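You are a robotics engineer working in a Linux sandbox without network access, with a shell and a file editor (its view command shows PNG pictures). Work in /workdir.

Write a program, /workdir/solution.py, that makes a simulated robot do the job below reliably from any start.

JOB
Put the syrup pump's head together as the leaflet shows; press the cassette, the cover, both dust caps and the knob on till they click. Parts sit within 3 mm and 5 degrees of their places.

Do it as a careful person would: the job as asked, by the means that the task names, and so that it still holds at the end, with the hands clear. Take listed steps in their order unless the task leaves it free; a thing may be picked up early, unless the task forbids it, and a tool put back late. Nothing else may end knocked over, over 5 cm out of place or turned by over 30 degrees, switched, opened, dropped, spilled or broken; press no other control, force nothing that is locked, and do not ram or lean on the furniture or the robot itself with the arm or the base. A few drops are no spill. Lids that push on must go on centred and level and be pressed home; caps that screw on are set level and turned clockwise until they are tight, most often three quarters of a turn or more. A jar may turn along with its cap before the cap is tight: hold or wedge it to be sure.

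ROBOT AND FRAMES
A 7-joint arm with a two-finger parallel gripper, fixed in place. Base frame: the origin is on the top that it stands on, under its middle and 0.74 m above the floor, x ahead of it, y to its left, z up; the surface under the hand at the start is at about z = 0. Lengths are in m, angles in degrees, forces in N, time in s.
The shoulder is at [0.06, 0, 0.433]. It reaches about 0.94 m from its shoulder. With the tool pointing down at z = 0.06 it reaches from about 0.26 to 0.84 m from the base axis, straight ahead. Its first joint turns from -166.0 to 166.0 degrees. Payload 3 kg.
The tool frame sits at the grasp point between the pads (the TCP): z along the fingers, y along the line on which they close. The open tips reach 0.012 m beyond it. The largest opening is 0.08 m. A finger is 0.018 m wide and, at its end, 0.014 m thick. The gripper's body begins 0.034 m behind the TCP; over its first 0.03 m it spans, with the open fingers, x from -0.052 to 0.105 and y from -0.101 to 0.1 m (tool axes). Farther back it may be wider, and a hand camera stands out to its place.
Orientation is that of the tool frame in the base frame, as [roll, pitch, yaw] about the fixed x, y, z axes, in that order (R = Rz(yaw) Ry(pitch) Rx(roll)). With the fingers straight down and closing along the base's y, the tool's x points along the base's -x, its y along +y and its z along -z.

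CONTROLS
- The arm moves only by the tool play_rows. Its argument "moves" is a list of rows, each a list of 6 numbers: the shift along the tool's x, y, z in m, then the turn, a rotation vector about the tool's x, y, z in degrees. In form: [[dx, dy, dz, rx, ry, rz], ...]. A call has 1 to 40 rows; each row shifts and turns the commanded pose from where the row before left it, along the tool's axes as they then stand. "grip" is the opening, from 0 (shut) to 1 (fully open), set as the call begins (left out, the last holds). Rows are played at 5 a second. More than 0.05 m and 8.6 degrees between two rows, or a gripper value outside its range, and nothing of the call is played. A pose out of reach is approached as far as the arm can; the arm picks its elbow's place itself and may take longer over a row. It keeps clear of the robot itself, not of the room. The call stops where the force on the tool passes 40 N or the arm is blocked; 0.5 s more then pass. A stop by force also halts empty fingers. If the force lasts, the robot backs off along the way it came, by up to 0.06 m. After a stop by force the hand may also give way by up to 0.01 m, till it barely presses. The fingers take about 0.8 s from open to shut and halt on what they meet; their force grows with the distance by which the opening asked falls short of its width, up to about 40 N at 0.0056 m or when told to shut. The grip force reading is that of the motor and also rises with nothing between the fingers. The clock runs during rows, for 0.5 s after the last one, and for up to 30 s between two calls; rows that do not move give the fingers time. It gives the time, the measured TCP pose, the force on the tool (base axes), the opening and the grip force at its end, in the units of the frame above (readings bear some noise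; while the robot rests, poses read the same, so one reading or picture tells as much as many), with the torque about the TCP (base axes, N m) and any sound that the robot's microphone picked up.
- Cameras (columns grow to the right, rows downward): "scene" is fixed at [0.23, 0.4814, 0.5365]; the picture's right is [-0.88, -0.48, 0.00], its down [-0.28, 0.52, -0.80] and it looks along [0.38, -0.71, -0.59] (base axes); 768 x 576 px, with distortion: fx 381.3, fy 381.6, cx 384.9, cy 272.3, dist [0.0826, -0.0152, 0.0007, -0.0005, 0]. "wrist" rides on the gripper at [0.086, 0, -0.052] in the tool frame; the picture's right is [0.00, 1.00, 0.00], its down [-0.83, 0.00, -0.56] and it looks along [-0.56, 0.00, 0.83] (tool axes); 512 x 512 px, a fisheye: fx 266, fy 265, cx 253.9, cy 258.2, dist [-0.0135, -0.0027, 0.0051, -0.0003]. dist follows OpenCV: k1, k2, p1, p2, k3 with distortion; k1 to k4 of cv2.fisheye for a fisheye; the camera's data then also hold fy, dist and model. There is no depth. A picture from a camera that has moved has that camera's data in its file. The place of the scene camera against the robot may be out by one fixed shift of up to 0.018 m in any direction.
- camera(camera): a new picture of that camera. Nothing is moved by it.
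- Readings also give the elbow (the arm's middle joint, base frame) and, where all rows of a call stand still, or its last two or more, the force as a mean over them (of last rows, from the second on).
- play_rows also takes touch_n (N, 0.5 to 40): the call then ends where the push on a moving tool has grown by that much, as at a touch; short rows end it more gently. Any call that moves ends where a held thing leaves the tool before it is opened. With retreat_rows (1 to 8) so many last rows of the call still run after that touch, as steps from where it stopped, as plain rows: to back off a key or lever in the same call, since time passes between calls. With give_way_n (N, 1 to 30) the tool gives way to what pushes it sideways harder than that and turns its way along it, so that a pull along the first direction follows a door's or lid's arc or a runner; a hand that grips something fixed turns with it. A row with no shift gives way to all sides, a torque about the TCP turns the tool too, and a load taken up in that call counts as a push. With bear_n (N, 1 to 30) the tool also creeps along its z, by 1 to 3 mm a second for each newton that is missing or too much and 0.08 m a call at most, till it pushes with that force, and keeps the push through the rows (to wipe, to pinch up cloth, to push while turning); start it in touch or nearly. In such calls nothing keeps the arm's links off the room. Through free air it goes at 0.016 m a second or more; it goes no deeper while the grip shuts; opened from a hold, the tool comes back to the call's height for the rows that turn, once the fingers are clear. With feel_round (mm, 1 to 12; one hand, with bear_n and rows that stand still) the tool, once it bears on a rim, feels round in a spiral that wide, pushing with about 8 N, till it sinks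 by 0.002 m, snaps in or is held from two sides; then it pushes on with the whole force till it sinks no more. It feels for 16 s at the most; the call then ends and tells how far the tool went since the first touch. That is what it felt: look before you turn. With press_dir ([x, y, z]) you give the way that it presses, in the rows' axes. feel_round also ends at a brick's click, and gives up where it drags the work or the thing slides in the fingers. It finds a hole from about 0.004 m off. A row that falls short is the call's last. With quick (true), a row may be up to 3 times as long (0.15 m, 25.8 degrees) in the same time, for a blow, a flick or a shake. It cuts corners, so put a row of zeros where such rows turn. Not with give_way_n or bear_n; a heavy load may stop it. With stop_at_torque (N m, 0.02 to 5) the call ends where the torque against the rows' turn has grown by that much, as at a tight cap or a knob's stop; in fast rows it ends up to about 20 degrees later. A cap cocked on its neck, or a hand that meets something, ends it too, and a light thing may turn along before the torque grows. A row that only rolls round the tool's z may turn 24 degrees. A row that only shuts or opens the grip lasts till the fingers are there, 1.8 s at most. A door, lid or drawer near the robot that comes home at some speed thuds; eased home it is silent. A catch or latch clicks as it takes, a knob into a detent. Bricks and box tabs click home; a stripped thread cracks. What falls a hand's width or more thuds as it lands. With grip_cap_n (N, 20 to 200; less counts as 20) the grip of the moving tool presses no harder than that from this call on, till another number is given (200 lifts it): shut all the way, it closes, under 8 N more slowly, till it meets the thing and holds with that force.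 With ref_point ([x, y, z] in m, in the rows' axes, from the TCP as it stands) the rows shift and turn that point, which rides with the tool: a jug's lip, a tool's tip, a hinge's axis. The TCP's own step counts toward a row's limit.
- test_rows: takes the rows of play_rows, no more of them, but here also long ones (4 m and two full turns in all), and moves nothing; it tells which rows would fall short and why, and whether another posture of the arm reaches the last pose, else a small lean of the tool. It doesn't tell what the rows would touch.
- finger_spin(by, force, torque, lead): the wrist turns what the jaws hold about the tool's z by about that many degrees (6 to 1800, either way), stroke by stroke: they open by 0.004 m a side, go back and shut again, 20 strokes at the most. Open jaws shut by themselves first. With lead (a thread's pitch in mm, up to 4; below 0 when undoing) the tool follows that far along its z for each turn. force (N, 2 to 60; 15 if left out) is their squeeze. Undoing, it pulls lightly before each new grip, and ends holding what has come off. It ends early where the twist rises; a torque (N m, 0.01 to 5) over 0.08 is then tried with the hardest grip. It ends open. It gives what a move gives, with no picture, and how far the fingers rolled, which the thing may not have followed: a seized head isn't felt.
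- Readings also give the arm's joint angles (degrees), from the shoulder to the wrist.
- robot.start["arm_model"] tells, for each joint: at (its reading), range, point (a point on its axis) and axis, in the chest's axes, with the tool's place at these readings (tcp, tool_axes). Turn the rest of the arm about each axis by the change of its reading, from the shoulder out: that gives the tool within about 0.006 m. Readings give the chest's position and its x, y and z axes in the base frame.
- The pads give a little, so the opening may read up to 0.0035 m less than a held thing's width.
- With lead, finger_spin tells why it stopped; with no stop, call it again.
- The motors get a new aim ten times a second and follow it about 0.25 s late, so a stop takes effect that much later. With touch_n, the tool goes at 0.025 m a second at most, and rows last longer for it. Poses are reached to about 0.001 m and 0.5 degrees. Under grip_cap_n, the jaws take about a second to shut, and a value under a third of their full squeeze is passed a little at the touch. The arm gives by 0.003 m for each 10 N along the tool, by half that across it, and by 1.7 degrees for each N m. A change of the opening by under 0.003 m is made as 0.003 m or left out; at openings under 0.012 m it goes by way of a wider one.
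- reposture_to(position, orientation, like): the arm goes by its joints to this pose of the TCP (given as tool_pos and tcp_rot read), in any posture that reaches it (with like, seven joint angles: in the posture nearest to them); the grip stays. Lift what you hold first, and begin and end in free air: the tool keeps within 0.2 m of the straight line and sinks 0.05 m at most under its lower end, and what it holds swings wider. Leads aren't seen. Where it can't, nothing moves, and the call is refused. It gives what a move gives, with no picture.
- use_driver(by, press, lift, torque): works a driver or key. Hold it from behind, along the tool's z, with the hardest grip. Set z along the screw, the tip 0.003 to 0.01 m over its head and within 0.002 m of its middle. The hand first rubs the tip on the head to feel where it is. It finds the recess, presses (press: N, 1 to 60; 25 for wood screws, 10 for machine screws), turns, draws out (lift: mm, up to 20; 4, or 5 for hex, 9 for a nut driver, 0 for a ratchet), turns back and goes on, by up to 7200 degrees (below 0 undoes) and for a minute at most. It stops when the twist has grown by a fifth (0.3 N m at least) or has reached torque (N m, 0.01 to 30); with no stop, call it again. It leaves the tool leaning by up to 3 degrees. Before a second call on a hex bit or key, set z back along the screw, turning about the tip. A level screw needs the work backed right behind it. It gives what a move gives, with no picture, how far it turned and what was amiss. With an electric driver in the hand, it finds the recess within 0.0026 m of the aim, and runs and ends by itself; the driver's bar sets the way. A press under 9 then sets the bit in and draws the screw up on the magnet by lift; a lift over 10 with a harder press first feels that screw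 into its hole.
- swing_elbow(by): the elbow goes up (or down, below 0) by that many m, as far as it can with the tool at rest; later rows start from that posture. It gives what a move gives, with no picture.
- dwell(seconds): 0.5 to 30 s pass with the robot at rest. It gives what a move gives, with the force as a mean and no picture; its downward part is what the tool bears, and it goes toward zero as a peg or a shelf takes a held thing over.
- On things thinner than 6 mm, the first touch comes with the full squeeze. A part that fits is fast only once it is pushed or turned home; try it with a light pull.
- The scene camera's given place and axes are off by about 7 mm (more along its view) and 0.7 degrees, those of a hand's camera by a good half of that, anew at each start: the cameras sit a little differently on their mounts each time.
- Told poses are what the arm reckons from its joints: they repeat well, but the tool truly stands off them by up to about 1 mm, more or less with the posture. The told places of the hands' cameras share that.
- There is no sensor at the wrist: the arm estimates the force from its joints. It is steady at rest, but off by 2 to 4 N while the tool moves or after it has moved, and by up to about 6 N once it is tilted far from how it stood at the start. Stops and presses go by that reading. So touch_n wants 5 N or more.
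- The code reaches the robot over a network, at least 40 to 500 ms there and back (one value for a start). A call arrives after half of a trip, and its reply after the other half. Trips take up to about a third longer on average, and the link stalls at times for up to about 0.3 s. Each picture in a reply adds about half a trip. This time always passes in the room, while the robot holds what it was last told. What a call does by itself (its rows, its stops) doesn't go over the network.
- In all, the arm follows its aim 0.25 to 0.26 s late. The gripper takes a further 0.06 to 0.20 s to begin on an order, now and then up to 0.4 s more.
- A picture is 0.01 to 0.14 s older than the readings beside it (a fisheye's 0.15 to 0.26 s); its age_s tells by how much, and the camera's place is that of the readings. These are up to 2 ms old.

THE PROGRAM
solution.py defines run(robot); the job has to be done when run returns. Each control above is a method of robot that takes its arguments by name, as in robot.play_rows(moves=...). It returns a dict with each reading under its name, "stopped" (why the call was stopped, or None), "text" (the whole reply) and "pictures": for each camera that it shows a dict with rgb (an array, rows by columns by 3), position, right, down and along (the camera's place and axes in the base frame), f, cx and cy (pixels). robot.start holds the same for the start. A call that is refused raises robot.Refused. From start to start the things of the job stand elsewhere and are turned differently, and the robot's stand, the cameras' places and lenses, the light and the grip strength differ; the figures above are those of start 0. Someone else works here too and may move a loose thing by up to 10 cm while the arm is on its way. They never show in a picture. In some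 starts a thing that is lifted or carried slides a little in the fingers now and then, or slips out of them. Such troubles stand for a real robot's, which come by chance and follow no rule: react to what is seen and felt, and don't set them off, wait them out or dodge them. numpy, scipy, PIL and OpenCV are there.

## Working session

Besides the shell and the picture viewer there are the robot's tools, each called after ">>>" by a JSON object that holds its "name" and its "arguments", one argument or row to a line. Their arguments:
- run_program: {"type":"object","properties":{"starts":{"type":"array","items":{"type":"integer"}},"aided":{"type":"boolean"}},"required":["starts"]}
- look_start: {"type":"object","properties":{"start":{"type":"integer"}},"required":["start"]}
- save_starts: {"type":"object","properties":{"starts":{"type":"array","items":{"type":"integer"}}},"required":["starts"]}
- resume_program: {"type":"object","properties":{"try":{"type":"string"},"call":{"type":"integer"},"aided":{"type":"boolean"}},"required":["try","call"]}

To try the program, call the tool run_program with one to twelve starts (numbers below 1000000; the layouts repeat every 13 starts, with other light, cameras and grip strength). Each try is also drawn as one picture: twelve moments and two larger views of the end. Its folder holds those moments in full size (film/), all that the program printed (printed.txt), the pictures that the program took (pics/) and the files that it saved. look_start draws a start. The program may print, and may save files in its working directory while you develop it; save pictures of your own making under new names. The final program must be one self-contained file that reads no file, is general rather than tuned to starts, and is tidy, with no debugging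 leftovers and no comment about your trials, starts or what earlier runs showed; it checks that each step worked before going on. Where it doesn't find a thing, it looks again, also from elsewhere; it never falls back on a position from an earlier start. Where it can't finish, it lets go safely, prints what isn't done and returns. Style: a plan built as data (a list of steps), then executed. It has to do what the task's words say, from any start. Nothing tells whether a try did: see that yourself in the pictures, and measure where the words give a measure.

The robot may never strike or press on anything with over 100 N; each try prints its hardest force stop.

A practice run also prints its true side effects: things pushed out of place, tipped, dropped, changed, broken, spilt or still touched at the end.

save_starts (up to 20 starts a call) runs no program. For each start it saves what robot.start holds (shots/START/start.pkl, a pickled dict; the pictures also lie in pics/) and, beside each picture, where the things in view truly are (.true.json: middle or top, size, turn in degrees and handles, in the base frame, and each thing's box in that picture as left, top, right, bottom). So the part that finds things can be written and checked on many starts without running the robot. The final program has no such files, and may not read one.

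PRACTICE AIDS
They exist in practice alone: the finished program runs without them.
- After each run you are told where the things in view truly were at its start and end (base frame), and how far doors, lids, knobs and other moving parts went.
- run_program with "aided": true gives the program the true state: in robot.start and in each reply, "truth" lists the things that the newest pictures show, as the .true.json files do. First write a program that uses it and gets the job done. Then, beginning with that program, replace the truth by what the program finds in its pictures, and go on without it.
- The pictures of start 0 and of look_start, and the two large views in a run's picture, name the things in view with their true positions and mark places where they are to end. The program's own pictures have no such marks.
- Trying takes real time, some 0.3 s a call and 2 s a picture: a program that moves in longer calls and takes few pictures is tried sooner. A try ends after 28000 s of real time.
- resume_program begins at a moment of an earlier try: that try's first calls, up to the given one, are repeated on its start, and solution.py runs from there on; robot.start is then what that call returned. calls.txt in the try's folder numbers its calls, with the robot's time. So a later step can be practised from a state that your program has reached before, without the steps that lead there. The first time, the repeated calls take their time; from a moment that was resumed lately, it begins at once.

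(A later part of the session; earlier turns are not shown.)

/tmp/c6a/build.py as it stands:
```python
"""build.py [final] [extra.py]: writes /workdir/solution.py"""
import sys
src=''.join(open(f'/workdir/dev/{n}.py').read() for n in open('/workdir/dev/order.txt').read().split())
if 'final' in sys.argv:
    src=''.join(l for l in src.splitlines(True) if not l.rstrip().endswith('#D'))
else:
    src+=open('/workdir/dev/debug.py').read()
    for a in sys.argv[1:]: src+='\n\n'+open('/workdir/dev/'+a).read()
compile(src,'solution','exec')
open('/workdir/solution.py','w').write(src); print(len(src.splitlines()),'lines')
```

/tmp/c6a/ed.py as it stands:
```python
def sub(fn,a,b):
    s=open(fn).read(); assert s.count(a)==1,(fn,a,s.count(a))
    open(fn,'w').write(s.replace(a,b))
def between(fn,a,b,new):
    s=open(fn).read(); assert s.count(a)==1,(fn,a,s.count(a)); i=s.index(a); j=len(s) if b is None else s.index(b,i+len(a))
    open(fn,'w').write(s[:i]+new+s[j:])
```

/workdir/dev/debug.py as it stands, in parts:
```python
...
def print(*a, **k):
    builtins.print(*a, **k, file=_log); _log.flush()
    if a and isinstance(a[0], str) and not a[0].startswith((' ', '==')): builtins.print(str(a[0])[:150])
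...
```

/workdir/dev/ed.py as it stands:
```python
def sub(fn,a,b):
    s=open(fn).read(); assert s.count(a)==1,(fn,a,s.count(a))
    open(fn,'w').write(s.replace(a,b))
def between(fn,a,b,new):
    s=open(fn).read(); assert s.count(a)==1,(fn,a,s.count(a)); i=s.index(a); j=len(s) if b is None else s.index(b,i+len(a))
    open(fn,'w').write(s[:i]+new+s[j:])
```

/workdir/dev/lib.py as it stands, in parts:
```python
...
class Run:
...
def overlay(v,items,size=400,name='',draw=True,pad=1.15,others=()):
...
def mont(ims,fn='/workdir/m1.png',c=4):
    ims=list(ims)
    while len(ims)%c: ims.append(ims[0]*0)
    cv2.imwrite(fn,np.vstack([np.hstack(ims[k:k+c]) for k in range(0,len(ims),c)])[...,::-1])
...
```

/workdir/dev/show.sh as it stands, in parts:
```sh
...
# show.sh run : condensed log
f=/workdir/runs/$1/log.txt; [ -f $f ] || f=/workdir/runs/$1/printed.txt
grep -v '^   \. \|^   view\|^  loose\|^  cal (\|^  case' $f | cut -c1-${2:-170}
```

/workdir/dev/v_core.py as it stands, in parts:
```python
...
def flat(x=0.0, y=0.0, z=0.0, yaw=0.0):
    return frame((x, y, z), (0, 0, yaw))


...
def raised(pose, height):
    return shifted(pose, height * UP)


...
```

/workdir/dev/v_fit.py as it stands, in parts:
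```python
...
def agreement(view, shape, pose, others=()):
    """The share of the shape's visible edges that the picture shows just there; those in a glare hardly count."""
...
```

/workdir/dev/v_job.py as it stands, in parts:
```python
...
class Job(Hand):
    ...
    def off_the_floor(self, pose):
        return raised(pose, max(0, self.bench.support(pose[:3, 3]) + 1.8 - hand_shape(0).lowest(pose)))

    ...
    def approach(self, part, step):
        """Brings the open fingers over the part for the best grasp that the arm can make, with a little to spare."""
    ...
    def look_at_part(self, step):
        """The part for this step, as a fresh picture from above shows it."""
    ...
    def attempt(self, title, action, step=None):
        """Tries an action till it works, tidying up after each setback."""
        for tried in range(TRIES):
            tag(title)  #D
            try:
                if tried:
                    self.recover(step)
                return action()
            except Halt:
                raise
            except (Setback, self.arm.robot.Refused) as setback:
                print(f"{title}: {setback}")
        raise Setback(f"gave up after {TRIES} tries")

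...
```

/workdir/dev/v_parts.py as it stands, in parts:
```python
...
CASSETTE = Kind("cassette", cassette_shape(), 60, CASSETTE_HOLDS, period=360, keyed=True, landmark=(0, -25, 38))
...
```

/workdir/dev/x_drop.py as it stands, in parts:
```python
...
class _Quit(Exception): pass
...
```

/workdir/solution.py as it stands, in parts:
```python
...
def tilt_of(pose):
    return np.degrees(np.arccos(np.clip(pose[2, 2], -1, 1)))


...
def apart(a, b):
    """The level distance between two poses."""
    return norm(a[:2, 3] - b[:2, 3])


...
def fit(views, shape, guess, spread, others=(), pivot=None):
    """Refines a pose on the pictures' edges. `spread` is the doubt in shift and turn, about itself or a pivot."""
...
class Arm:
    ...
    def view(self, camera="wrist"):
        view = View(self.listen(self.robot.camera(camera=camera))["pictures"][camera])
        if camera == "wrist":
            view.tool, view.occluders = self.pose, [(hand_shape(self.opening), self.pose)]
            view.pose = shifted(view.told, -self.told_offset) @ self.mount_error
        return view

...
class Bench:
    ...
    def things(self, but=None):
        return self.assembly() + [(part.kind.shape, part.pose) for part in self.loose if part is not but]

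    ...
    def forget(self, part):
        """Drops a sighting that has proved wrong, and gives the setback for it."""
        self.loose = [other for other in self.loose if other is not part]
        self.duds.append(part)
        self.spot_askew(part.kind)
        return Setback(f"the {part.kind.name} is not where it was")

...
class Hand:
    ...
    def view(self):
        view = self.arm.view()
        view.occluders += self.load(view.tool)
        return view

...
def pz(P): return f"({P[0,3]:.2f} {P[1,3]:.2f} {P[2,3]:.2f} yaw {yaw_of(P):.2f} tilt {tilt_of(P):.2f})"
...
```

```bash
cd /workdir/dev; cat v_fit.py; cat > t.py <<'E'
from lib import *
R=Run('/workdir/runs/042_start143')
p=flat(194.8,-97.5,10,172.4)
ims=[]
for i in (70,74):
    v=R[i]; print(i,[round(agreement(v,CASSETTE.shape,raised(p,z)),2) for z in (-1,0,1)])
    ims.append(overlay(v,[(CASSETTE.shape,p)],700,pad=1.3))
mont(ims,c=2)
E
python3 t.py
```

```text
# ---------------------------------------------------------------- laying models over pictures

def projected(view, pose, points, tangents):
    """The pixels of edge points, their normals, and how many pixels long a millimetre of edge is there."""
    pixels = view.project(apply(pose, points))
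    along = 5 * (view.project(apply(pose, points + 0.2 * tangents)) - pixels)
    length = np.maximum(np.linalg.norm(along, axis=-1), 1e-9)
    return pixels, along[..., ::-1] * (1, -1) / length[..., None], length


def visible_edges(view, shape, pose, others=()):
    """The shape's edges in this view: points in its own frame, their pixels, pixel normals and stroke widths."""
    points, tangents, strokes = shape.outline(apply(inv(pose), view.eye))
    pixels, normals, length = projected(view, pose, points, tangents)
    world = apply(pose, points)
    scale = view.focal[0] / np.linalg.norm(world - view.eye, axis=1)
    seen = view.sees(world, others) & (length > 0.15 * scale)
    return points[seen], pixels[seen], normals[seen], (strokes * scale)[seen]


def match(view, shape, pose, others, reach):
    """Pairs the shape's visible edge points with the picture's nearest edges.

    Gives the points, the pixels found, the normals, how clear each edge is, and which lie in a white glare.
    """
    points, pixels, normals, strokes = visible_edges(view, shape, pose, others)
    if not len(points):
        return points, pixels, normals, np.zeros(0), np.zeros(0, bool)
    steps, stride = np.arange(-reach - 2, reach + 2.01, 0.5), normals * np.maximum(strokes / 2.2, 1)[:, None]
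    across = pixels[:, None] + steps[None, :, None] * stride[:, None]
    side = (normals[:, ::-1] * (1, -1))[:, None]
    profile = sum(view.sample(across + k * side, view.image) for k in (-1, 0, 1)) / 3
    level = profile.mean((1, 2))[:, None] + 40
    slope = np.linalg.norm(profile[:, 4:-2] - profile[:, 2:-4], axis=2) / level
    dip = (profile[:, 6:] + profile[:, :-6] - 2 * profile[:, 3:-3]).mean(2) / level
    strength, steps = np.where(strokes[:, None] > 0, dip, slope), steps[4:-4]
    before, peak, after = strength[:, :-2], strength[:, 1:-1], strength[:, 2:]
    merit = np.where((peak >= before) & (peak > after), peak, 0) * np.exp(-(steps / reach) ** 2)
    best = np.arange(len(points)), merit.argmax(1)
    before, peak, after = before[best], peak[best], after[best]
    offsets = steps[best[1]] + 0.25 * (before - after) / np.minimum(before - 2 * peak + after, -1e-9)
    clear = np.clip((peak - 0.015) / 0.06, 0, 1) * (merit[best] > 0)
    glare = (profile.mean((1, 2)) > 243) & (clear < 0.5)
    return points, pixels + np.where(clear > 0, offsets, 0)[:, None] * stride, normals, clear, glare


def misfit(view, camera, pose, pairs):
    points, found, normals = pairs[:3]
    return ((view.lens(apply(inv(camera) @ pose, points)) - found) * normals).sum(1)


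def solve(residuals, clear, start, spread, scale):
    """Robust Gauss-Newton on pixel residuals; `spread` is each unknown's prior doubt, 0 to keep it fixed."""
    x, free = start.copy(), np.flatnonzero(spread)
    for _ in range(3):
        r = residuals(x)
        slopes = np.column_stack([(residuals(x + 0.01 * np.eye(len(x))[i]) - r) / 0.01 for i in free])
        weight = clear / (1 + (r / scale) ** 2) ** 2
        prior = 1 / spread[free] ** 2
        x[free] -= np.linalg.solve(slopes.T @ (weight[:, None] * slopes) + np.diag(prior),
                                   slopes.T @ (weight * r) + prior * x[free])
    return x


def agreement(view, shape, pose, others=()):
    """The share of the shape's visible edges that the picture shows just there; those in a glare hardly count."""
    pairs = match(view, shape, pose, others, 2)
    if len(pairs[0]) < 12:
        return 0.0
    shown = np.minimum(2 * pairs[3], 1) * (np.abs(misfit(view, view.pose, pose, pairs)) < 0.9)
    return float(np.average(shown, weights=np.where(pairs[4], 0.35, 1))) / shape.shows


def likeness(view, shape, pose, others):
    """The agreement, marked down where much of the shape is hidden."""
    shown = len(visible_edges(view, shape, pose, others)[0]) / max(1, len(shape.outline(apply(inv(pose), view.eye))[0]))
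    return agreement(view, shape, pose, others) * min(1.0, shown / 0.7)


def fit(views, shape, guess, spread, others=(), pivot=None):
    """Refines a pose on the pictures' edges. `spread` is the doubt in shift and turn, about itself or a pivot."""
    x, spread = np.zeros(6), np.array(spread, float)
    pivot = frame(guess[:3, 3]) if pivot is None else pivot

    def pose_at(x):
        return pivot @ frame(x[:3], x[3:]) @ inv(pivot) @ guess

    def residuals(x):
        return np.concatenate([misfit(v, v.pose, pose_at(x), p) for v, p in zip(views, pairs)])

    for reach in (4, 3, 2, 2):
        pairs = [match(view, shape, pose_at(x), others, reach) for view in views]
        clear = np.concatenate([p[3] for p in pairs])
        if len(clear) < 12:
            return guess
        x = solve(residuals, clear, x, spread, 0.45 * reach)
    return pose_at(x)


def edge_score(view, pixels, normals, blur):
    """For each row of pixels, how well the blurred picture shows edges there that have these normals."""
    (nx, ny), (xx, xy, yy) = np.moveaxis(normals, -1, 0), np.moveaxis(view.sample(pixels, view.contrast(blur)), 2, 0)
    across = np.sqrt(np.maximum(xx * nx * nx + 2 * xy * nx * ny + yy * ny * ny, 0))
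    along = np.sqrt(np.maximum(xx * ny * ny - 2 * xy * nx * ny + yy * nx * nx, 0))
    return (np.maximum(across - along, 0) / (across + 0.025)).mean(1)


def thinned(count):
    return np.linspace(0, count - 1, min(count, 70)).astype(int)


def search(view, shape, guess, shifts, grain, yaws=(0,), others=(), tinted=False):
    """Tries the guess at every shift and yaw; gives the score and the pose that lie best on the picture's edges."""
    best = (0.0, guess)
    for yaw in yaws:
        pose, tried = turned(guess, yaw * UP), shifts
        if tinted:
            colours = view.colour_at(apply(pose, shape.spots)[None] + shifts[:, None])
            right, glare = colours == shape.tints, colours == PLAIN
            tried = shifts[((right | glare).mean(1) > 0.7) & (right.mean(1) >= 0.25)]
            if not len(tried):
                continue
        points, _, normals, _ = visible_edges(view, shape, pose, others)
        if len(points) < 20:
            continue
        pick = thinned(len(points))
        pixels = view.project(apply(pose, points[pick])[None] + tried[:, None])
        score = edge_score(view, pixels, normals[pick], view.blur_for(grain, guess[:3, 3]))
        if score.max() > best[0]:
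            best = (float(score.max()), shifted(pose, tried[score.argmax()]))
    return best


def breed(views, shape, patch, most_tilt):
    """Finds a coloured shape at any tilt, by varying the best of many random poses that put its colour on the patch."""
    dice, pick = np.random.default_rng(0), thinned(len(shape.points))
    anchor = shape.spots[shape.tints == shape.tints[0]].mean(0)
    turns = Rotation.random(60000, dice)
    turns = turns[turns.apply(UP)[:, 2] > np.cos(np.radians(most_tilt))][:12000]
    places = dice.choice(patch, len(turns))
    for grain in (4, 4, 3, 3, 2, 2, 1.5, 1.5, 1):
        poses, score = np.dstack([turns.as_matrix(), places - turns.apply(anchor)]), 0
        for view in views:
            pixels, normals, _ = projected(view, poses, shape.points[pick], shape.tangents[pick])
            score += edge_score(view, pixels, normals, view.blur_for(grain, patch[0]))
            score += (view.colour_at(apply(poses, shape.spots)) == shape.tints).mean(1) / 2
        best = np.argsort(-score)[:200].repeat(15)
        turns = Rotation.from_rotvec(dice.normal(0, grain / 35, (len(best), 3))) * turns[best]
        places = places[best] + dice.normal(0, grain / 2, (len(best), 3))
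    return score.max() / len(views), np.vstack([poses[best[0]], (0, 0, 0, 1)])


def home_in(view, shape, guess, radius, yaw, rise, others=()):
    """The pose within that radius, yaw and rise of the guess that suits the picture best."""
    for grain in ((radius / 7, radius / 35) if radius > 4 else (radius / 5,)):
        guess = search(view, shape, guess, disc_of_shifts(radius, grain), grain,
                       np.unique(np.linspace(-yaw, yaw, 7)), others)[1]
        radius, yaw = grain, yaw / 4
    return fit([view], shape, guess, (3, 3, rise, 0, 0, 3 if yaw else 0), others)
70 [0.23, 0.48, 0.51]
74 [0.23, 0.47, 0.43]
```

View /workdir/m1.png

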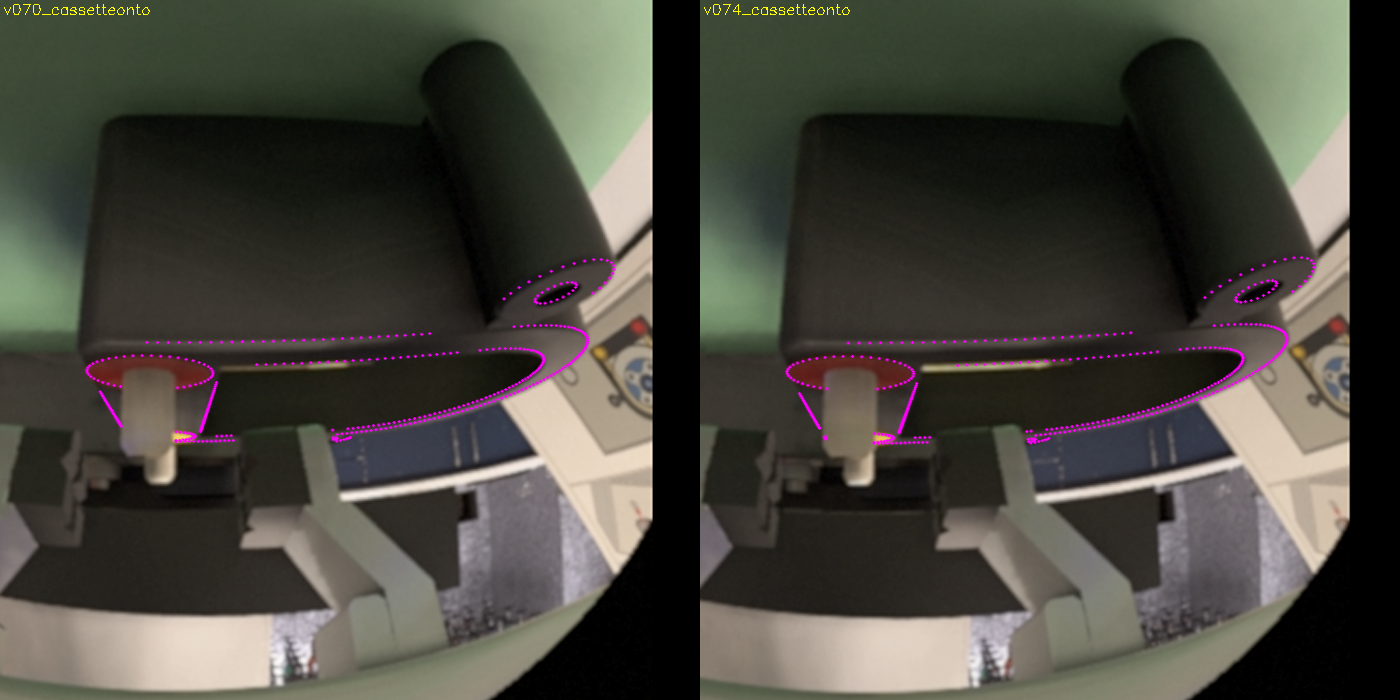

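```bash
cd /workdir/dev; python3 - <<'E'
from ed import *
between('v_job.py','    def pick(self, step):','        goal = self.off_the_floor(pose @ grasp)','''    def locate(self, part, top):
        """The part's exact pose, from the picture from above and a new one with the fingers over it."""
        bench, kind = self.bench, part.kind
        close, others = self.view(), bench.things(but=part)
        tilt = 2 * (abs(tilt_of(part.pose) - part.rest) > 0.1 or kind in bench.fallen and kind.period > 0)
        yaw = 3 * bool(kind.period or part.lying)
        for rise in (0, 1.3, -1.3):
            pose = fit([top, close], part.shape, raised(part.pose, rise), (2, 2, 1.5, tilt, tilt, yaw), others)
            alone = fit([close], part.shape, pose, (1, 1, 0, 0, 0, 0), others)
            print('  part', pz(part.pose), '->', pz(pose), (alone - pose)[:2, 3], [round(agreement(v, part.shape, p, others), 2) for v, p in ((top, pose), (close, pose), (close, alone))])  #D
            if agreement(close, part.shape, alone, others) > 0.4 and apart(alone, pose) < 1.5:
                return pose
        raise bench.forget(part)

    def pick(self, step):
        arm, bench, kind = self.arm, self.bench, step.kind
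        part, top = self.look_at_part(step)
        hold, grasp = self.approach(part, step)
        pose = part.pose = self.locate(part, top)
''')
E
for d in ../runs/0*; do if ! grep -q "def _drop\|x_drop\|INJECT" $d/solution.py 2>/dev/null; then grep -H "slipped" $d/printed.txt 2>/dev/null | uniq | sed 's/.*runs\///; s/\/printed.txt//' | cut -c1-70; fi; done; head -30 x_drop.py; ls -d ../runs/0* | wc -l
```

```text
022_start112:cover onto the cassette: the cover slipped out of the fin
022_start112:red cap onto the red port: the red cap slipped out of the
028_start104:red cap onto the red port: the red cap slipped out of the
029_start116:rotor onto the shaft: the rotor slipped out of the finger
031_start118:rotor onto the shaft: the rotor slipped out of the finger
031_start118:third roller onto its pin: the roller slipped out of the 
031_start118:star plate over the pins: the star plate slipped out of t
031_start118:cassette onto the posts: the cassette slipped out of the 
031_start119:third roller onto its pin: the roller slipped out of the 
031_start119:fourth roller onto its pin: the roller slipped out of the
031_start119:star plate over the pins: the star plate slipped out of t
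031_start120:star plate over the pins: the star plate slipped out of t
031_start121:rotor onto the shaft: the rotor slipped out of the finger
031_start121:first roller onto its pin: the roller slipped out of the 
031_start121:star plate over the pins: the star plate slipped out of t
031_start122:rotor onto the shaft: the rotor slipped out of the finger
031_start122:first roller onto its pin: the roller slipped out of the 
031_start122:third roller onto its pin: the roller slipped out of the 
031_start122:star plate over the pins: the star plate slipped out of t
031_start123:rotor onto the shaft: the rotor slipped out of the finger
031_start123:first roller onto its pin: the roller slipped out of the 
031_start123:second roller onto its pin: the roller slipped out of the
031_start123:third roller onto its pin: the roller slipped out of the 
031_start123:fourth roller onto its pin: the roller slipped out of the
031_start123:star plate over the pins: the star plate slipped out of t
031_start123:cassette onto the posts: the cassette slipped out of the 
031_start124:fourth roller onto its pin: the roller slipped out of the
031_start124:star plate over the pins: the star plate slipped out of t
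031_start125:rotor onto the shaft: the rotor slipped out of the finger
031_start125:second roller onto its pin: the roller slipped out of the
031_start125:cassette onto the posts: the cassette slipped out of the 
032_start125:rotor onto the shaft: the rotor slipped out of the finger
032_start125:cassette onto the posts: the cassette slipped out of the 
032_start125:cover onto the cassette: the cover slipped out of the fin
033_start125:rotor onto the shaft: the rotor slipped out of the finger
034_start118:second roller onto its pin: the roller slipped out of the
034_start120:star plate over the pins: the star plate slipped out of t
034_start120:cassette onto the posts: the cassette slipped out of the 
034_start123:rotor onto the shaft: the rotor slipped out of the finger
034_start125:rotor onto the shaft: the rotor slipped out of the finger
034_start126:rotor onto the shaft: the rotor slipped out of the finger
034_start126:first roller onto its pin: the roller slipped out of the 
034_start126:star plate over the pins: the star plate slipped out of t
034_start127:fourth roller onto its pin: the roller slipped out of the
034_start127:star plate over the pins: the star plate slipped out of t
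034_start127:cassette onto the posts: the cassette slipped out of the 
034_start127:cover onto the cassette: the cover slipped out of the fin
034_start127:red cap onto the red port: the red cap slipped out of the
034_start127:yellow cap onto the yellow port: the yellow cap slipped o
034_start127:knob onto the spindle: the knob slipped out of the finger
035_start125:third roller onto its pin: the roller slipped out of the 
035_start125:star plate over the pins: the star plate slipped out of t
035_start125:cassette onto the posts: the cassette slipped out of the 
035_start125:cover onto the cassette: the cover slipped out of the fin
035_start125:red cap onto the red port: the red cap slipped out of the
035_start125:yellow cap onto the yellow port: the yellow cap slipped o
035_start125:knob onto the spindle: the knob slipped out of the finger
036_start118:star plate over the pins: the star plate slipped out of t
036_start118:cassette onto the posts: the cassette slipped out of the 
036_start118:cover onto the cassette: the cover slipped out of the fin
036_start118:red cap onto the red port: the red cap slipped out of the
036_start118:yellow cap onto the yellow port: the yellow cap slipped o
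036_start118:knob onto the spindle: the knob slipped out of the finger
036_start126:star plate over the pins: the star plate slipped out of t
036_start126:cassette onto the posts: the cassette slipped out of the 
036_start126:cover onto the cassette: the cover slipped out of the fin
036_start128:second roller onto its pin: the roller slipped out of the
036_start128:star plate over the pins: the star plate slipped out of t
036_start128:cassette onto the posts: the cassette slipped out of the 
036_start128:cover onto the cassette: the cover slipped out of the fin
036_start128:red cap onto the red port: the red cap slipped out of the
036_start128:yellow cap onto the yellow port: the yellow cap slipped o
036_start128:knob onto the spindle: the knob slipped out of the finger
036_start129:second roller onto its pin: the roller slipped out of the
036_start129:cassette onto the posts: the cassette slipped out of the 
036_start129:cover onto the cassette: the cover slipped out of the fin
036_start129:red cap onto the red port: the red cap slipped out of the
036_start129:yellow cap onto the yellow port: the yellow cap slipped o
036_start129:knob onto the spindle: the knob slipped out of the finger
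037_start129:first roller onto its pin: the roller slipped out of the 
037_start129:second roller onto its pin: the roller slipped out of the
037_start129:fourth roller onto its pin: the roller slipped out of the
037_start129:cassette onto the posts: the cassette slipped out of the 
037_start129:cover onto the cassette: the cover slipped out of the fin
037_start129:red cap onto the red port: the red cap slipped out of the
037_start129:yellow cap onto the yellow port: the yellow cap slipped o
042_start133:second roller onto its pin: the roller slipped out of the
042_start137:yellow cap onto the yellow port: the yellow cap slipped o
042_start139:third roller onto its pin: the roller slipped out of the 
042_start143:third roller onto its pin: the roller slipped out of the 
_sight = Job.sight_seat
_dropped = set(); _rng = [None]
def _dsight(self, step, seat):
    """practice only: lets the part fall on its way"""
    arm = self.arm
    if _rng[0] is None: _rng[0] = np.random.default_rng(int(abs(arm.robot.start['joint angles'][0]) * 1000 + abs(self.bench.drive[0, 3]) * 100))
    rng = _rng[0]
    if step not in _dropped:
        _dropped.add(step)
        if rng.random() < {ROLLER: 0.1, ROTOR: 0.5, STAR: 0.7}.get(step.kind, 0.95):
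            pts = self.bench.obstacles(); to = (self.bench.seat(step) - arm.aim)[:3, 3] * (1, 1, 0)
            f = rng.uniform(0.0, 0.7); d = to / norm(to) * 50
            a = self.above(shifted(arm.aim, f * to), pts); b = self.above(shifted(a, d), pts)
            a = arm.eased(raised(a, b[2, 3] - a[2, 3] + rng.uniform(0, 20)))
            if self.get_to(a):
                print(f'DROP {step.kind.name} f {f:.2f} at', (arm.pose @ self.held)[:3, 3].round())
                arm.play(arm.rows_through([shifted(arm.aim, d)], 25, 8), grip=(arm.opening + 8) / 80)
                arm.grip(0)
                self.check_load()
    return _sight(self, step, seat)
Job.sight_seat = _dsight
_look = Job.look_at_part; _unseen = [0]
class _Quit(Exception): pass
def _dlook(self, step):
    try: return _look(self, step)
    except Setback as e:
        if 'is to be seen' in str(e):
            _unseen[0] += 1
            if _unseen[0] > 1: raise _Quit(str(e))
        raise
102
```

```bash
cd /workdir/dev; python3 - <<'E'
from ed import *
sub('v_job.py','''            except (Setback, self.arm.robot.Refused) as setback:
                print(f"{title}: {setback}")
''','''            except Exception as setback:
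                print(f"{title}: {setback}")
                if not isinstance(setback, Setback): import traceback; print('UNEXPECTED', traceback.format_exc())  #D
''')
sub('x_drop.py','class _Quit(Exception)','class _Quit(Halt)')
E
python3 build.py final; python3 - <<'E'
import ast,re,collections
s=open('/workdir/solution.py').read(); t=ast.parse(s)
names=collections.Counter(re.findall(r'[A-Za-z_]\w*',s))
defs=set()
for n in ast.walk(t):
    if isinstance(n,(ast.FunctionDef,ast.ClassDef)): defs.add(n.name)
    elif isinstance(n,ast.Name) and isinstance(n.ctx,ast.Store): defs.add(n.id)
    elif isinstance(n,ast.Attribute) and isinstance(n.ctx,ast.Store): defs.add(n.attr)
    elif isinstance(n,ast.alias): defs.add(n.asname or n.name)
print([d for d in defs if names[d]<2])
for f in ast.walk(t):
    if isinstance(f,ast.FunctionDef):
        st={n.id for n in ast.walk(f) if isinstance(n,ast.Name) and isinstance(n.ctx,ast.Store)}|{a.arg for a in f.args.args}
        ld={n.id for n in ast.walk(f) if isinstance(n,ast.Name) and isinstance(n.ctx,ast.Load)}
        u=st-ld-{'_','self'}
        if u: print(f.name,u)
print(max(map(len,s.splitlines())), len(s.splitlines()), [l for l in s.splitlines() if 'print' in l and 'print(' in l])
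E
python3 build.py
```

```text
1863 lines
['run']
120 1863 ['                print(f"{title}: {setback}")', '        print(f"Stopped: {setback}. Not done: " + "; ".join(step.title for step in left))']
1936 lines
```

>>> {"name": "run_program", "arguments": {
  "starts": [144],
  "aided": true
}}

```text
start 144: the program ran to its end; ended at 848 s after 446 calls; force stops 0; side effects: none; picture: runs/043_start144/film.png
truly, at the start (base frame, m): pump drive middle [0.468, -0.077, 0.063], turned -180.0 degrees; pump rotor middle [0.643, -0.076, 0.027], turned -180.0 degrees; pump roller middle [0.737, 0.035, 0.019], turned 90.0 degrees; pump roller middle [0.682, 0.034, 0.019], turned 90.0 degrees; pump roller middle [0.627, 0.034, 0.019], turned 90.0 degrees; pump roller middle [0.572, 0.034, 0.019], turned 90.0 degrees; star plate middle [0.738, -0.075, 0.021], turned -180.0 degrees; tube cassette middle [0.263, -0.08, 0.035], turned -180.0 degrees; clear pump cover middle [0.202, 0.056, 0.023], turned 90.0 degrees; red dust cap middle [0.292, 0.057, 0.019], turned 90.0 degrees; yellow dust cap middle [0.347, 0.057, 0.019], turned 90.0 degrees; speed knob middle [0.427, 0.058, 0.019], turned 90.0 degrees; dosing pump leaflet middle [0.151, -0.301, 0.133], turned -179.0 degrees; lime syrup canister middle [0.205, -0.545, 0.043], turned 0.0 degrees; tonic syrup canister middle [0.28, -0.545, 0.043], turned 0.0 degrees; cola syrup canister middle [0.13, -0.545, 0.043], turned 0.0 degrees
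truly, at the end (base frame, m): pump drive middle [0.468, -0.077, 0.063], turned -180.0 degrees; pump rotor middle [0.49, -0.089, 0.091], turned 180.0 degrees; pump roller middle [0.477, -0.075, 0.088], turned 91.0 degrees; pump roller middle [0.505, -0.075, 0.088], turned 75.0 degrees; pump roller middle [0.476, -0.103, 0.088], turned 58.0 degrees; star plate middle [0.49, -0.089, 0.099], turned 179.0 degrees; tube cassette middle [0.49, -0.081, 0.097], turned -180.0 degrees; clear pump cover middle [0.49, -0.089, 0.117], turned 90.0 degrees; red dust cap middle [0.521, -0.038, 0.12], turned 90.0 degrees; yellow dust cap middle [0.459, -0.038, 0.119], turned 90.0 degrees; speed knob middle [0.398, -0.042, 0.081], turned 167.0 degrees; green parts board middle [0.468, -0.017, 0.01], turned -180.0 degrees; dosing pump leaflet middle [0.151, -0.301, 0.133], turned -179.0 degrees
first roller onto its pin: the roller is not where it was
```

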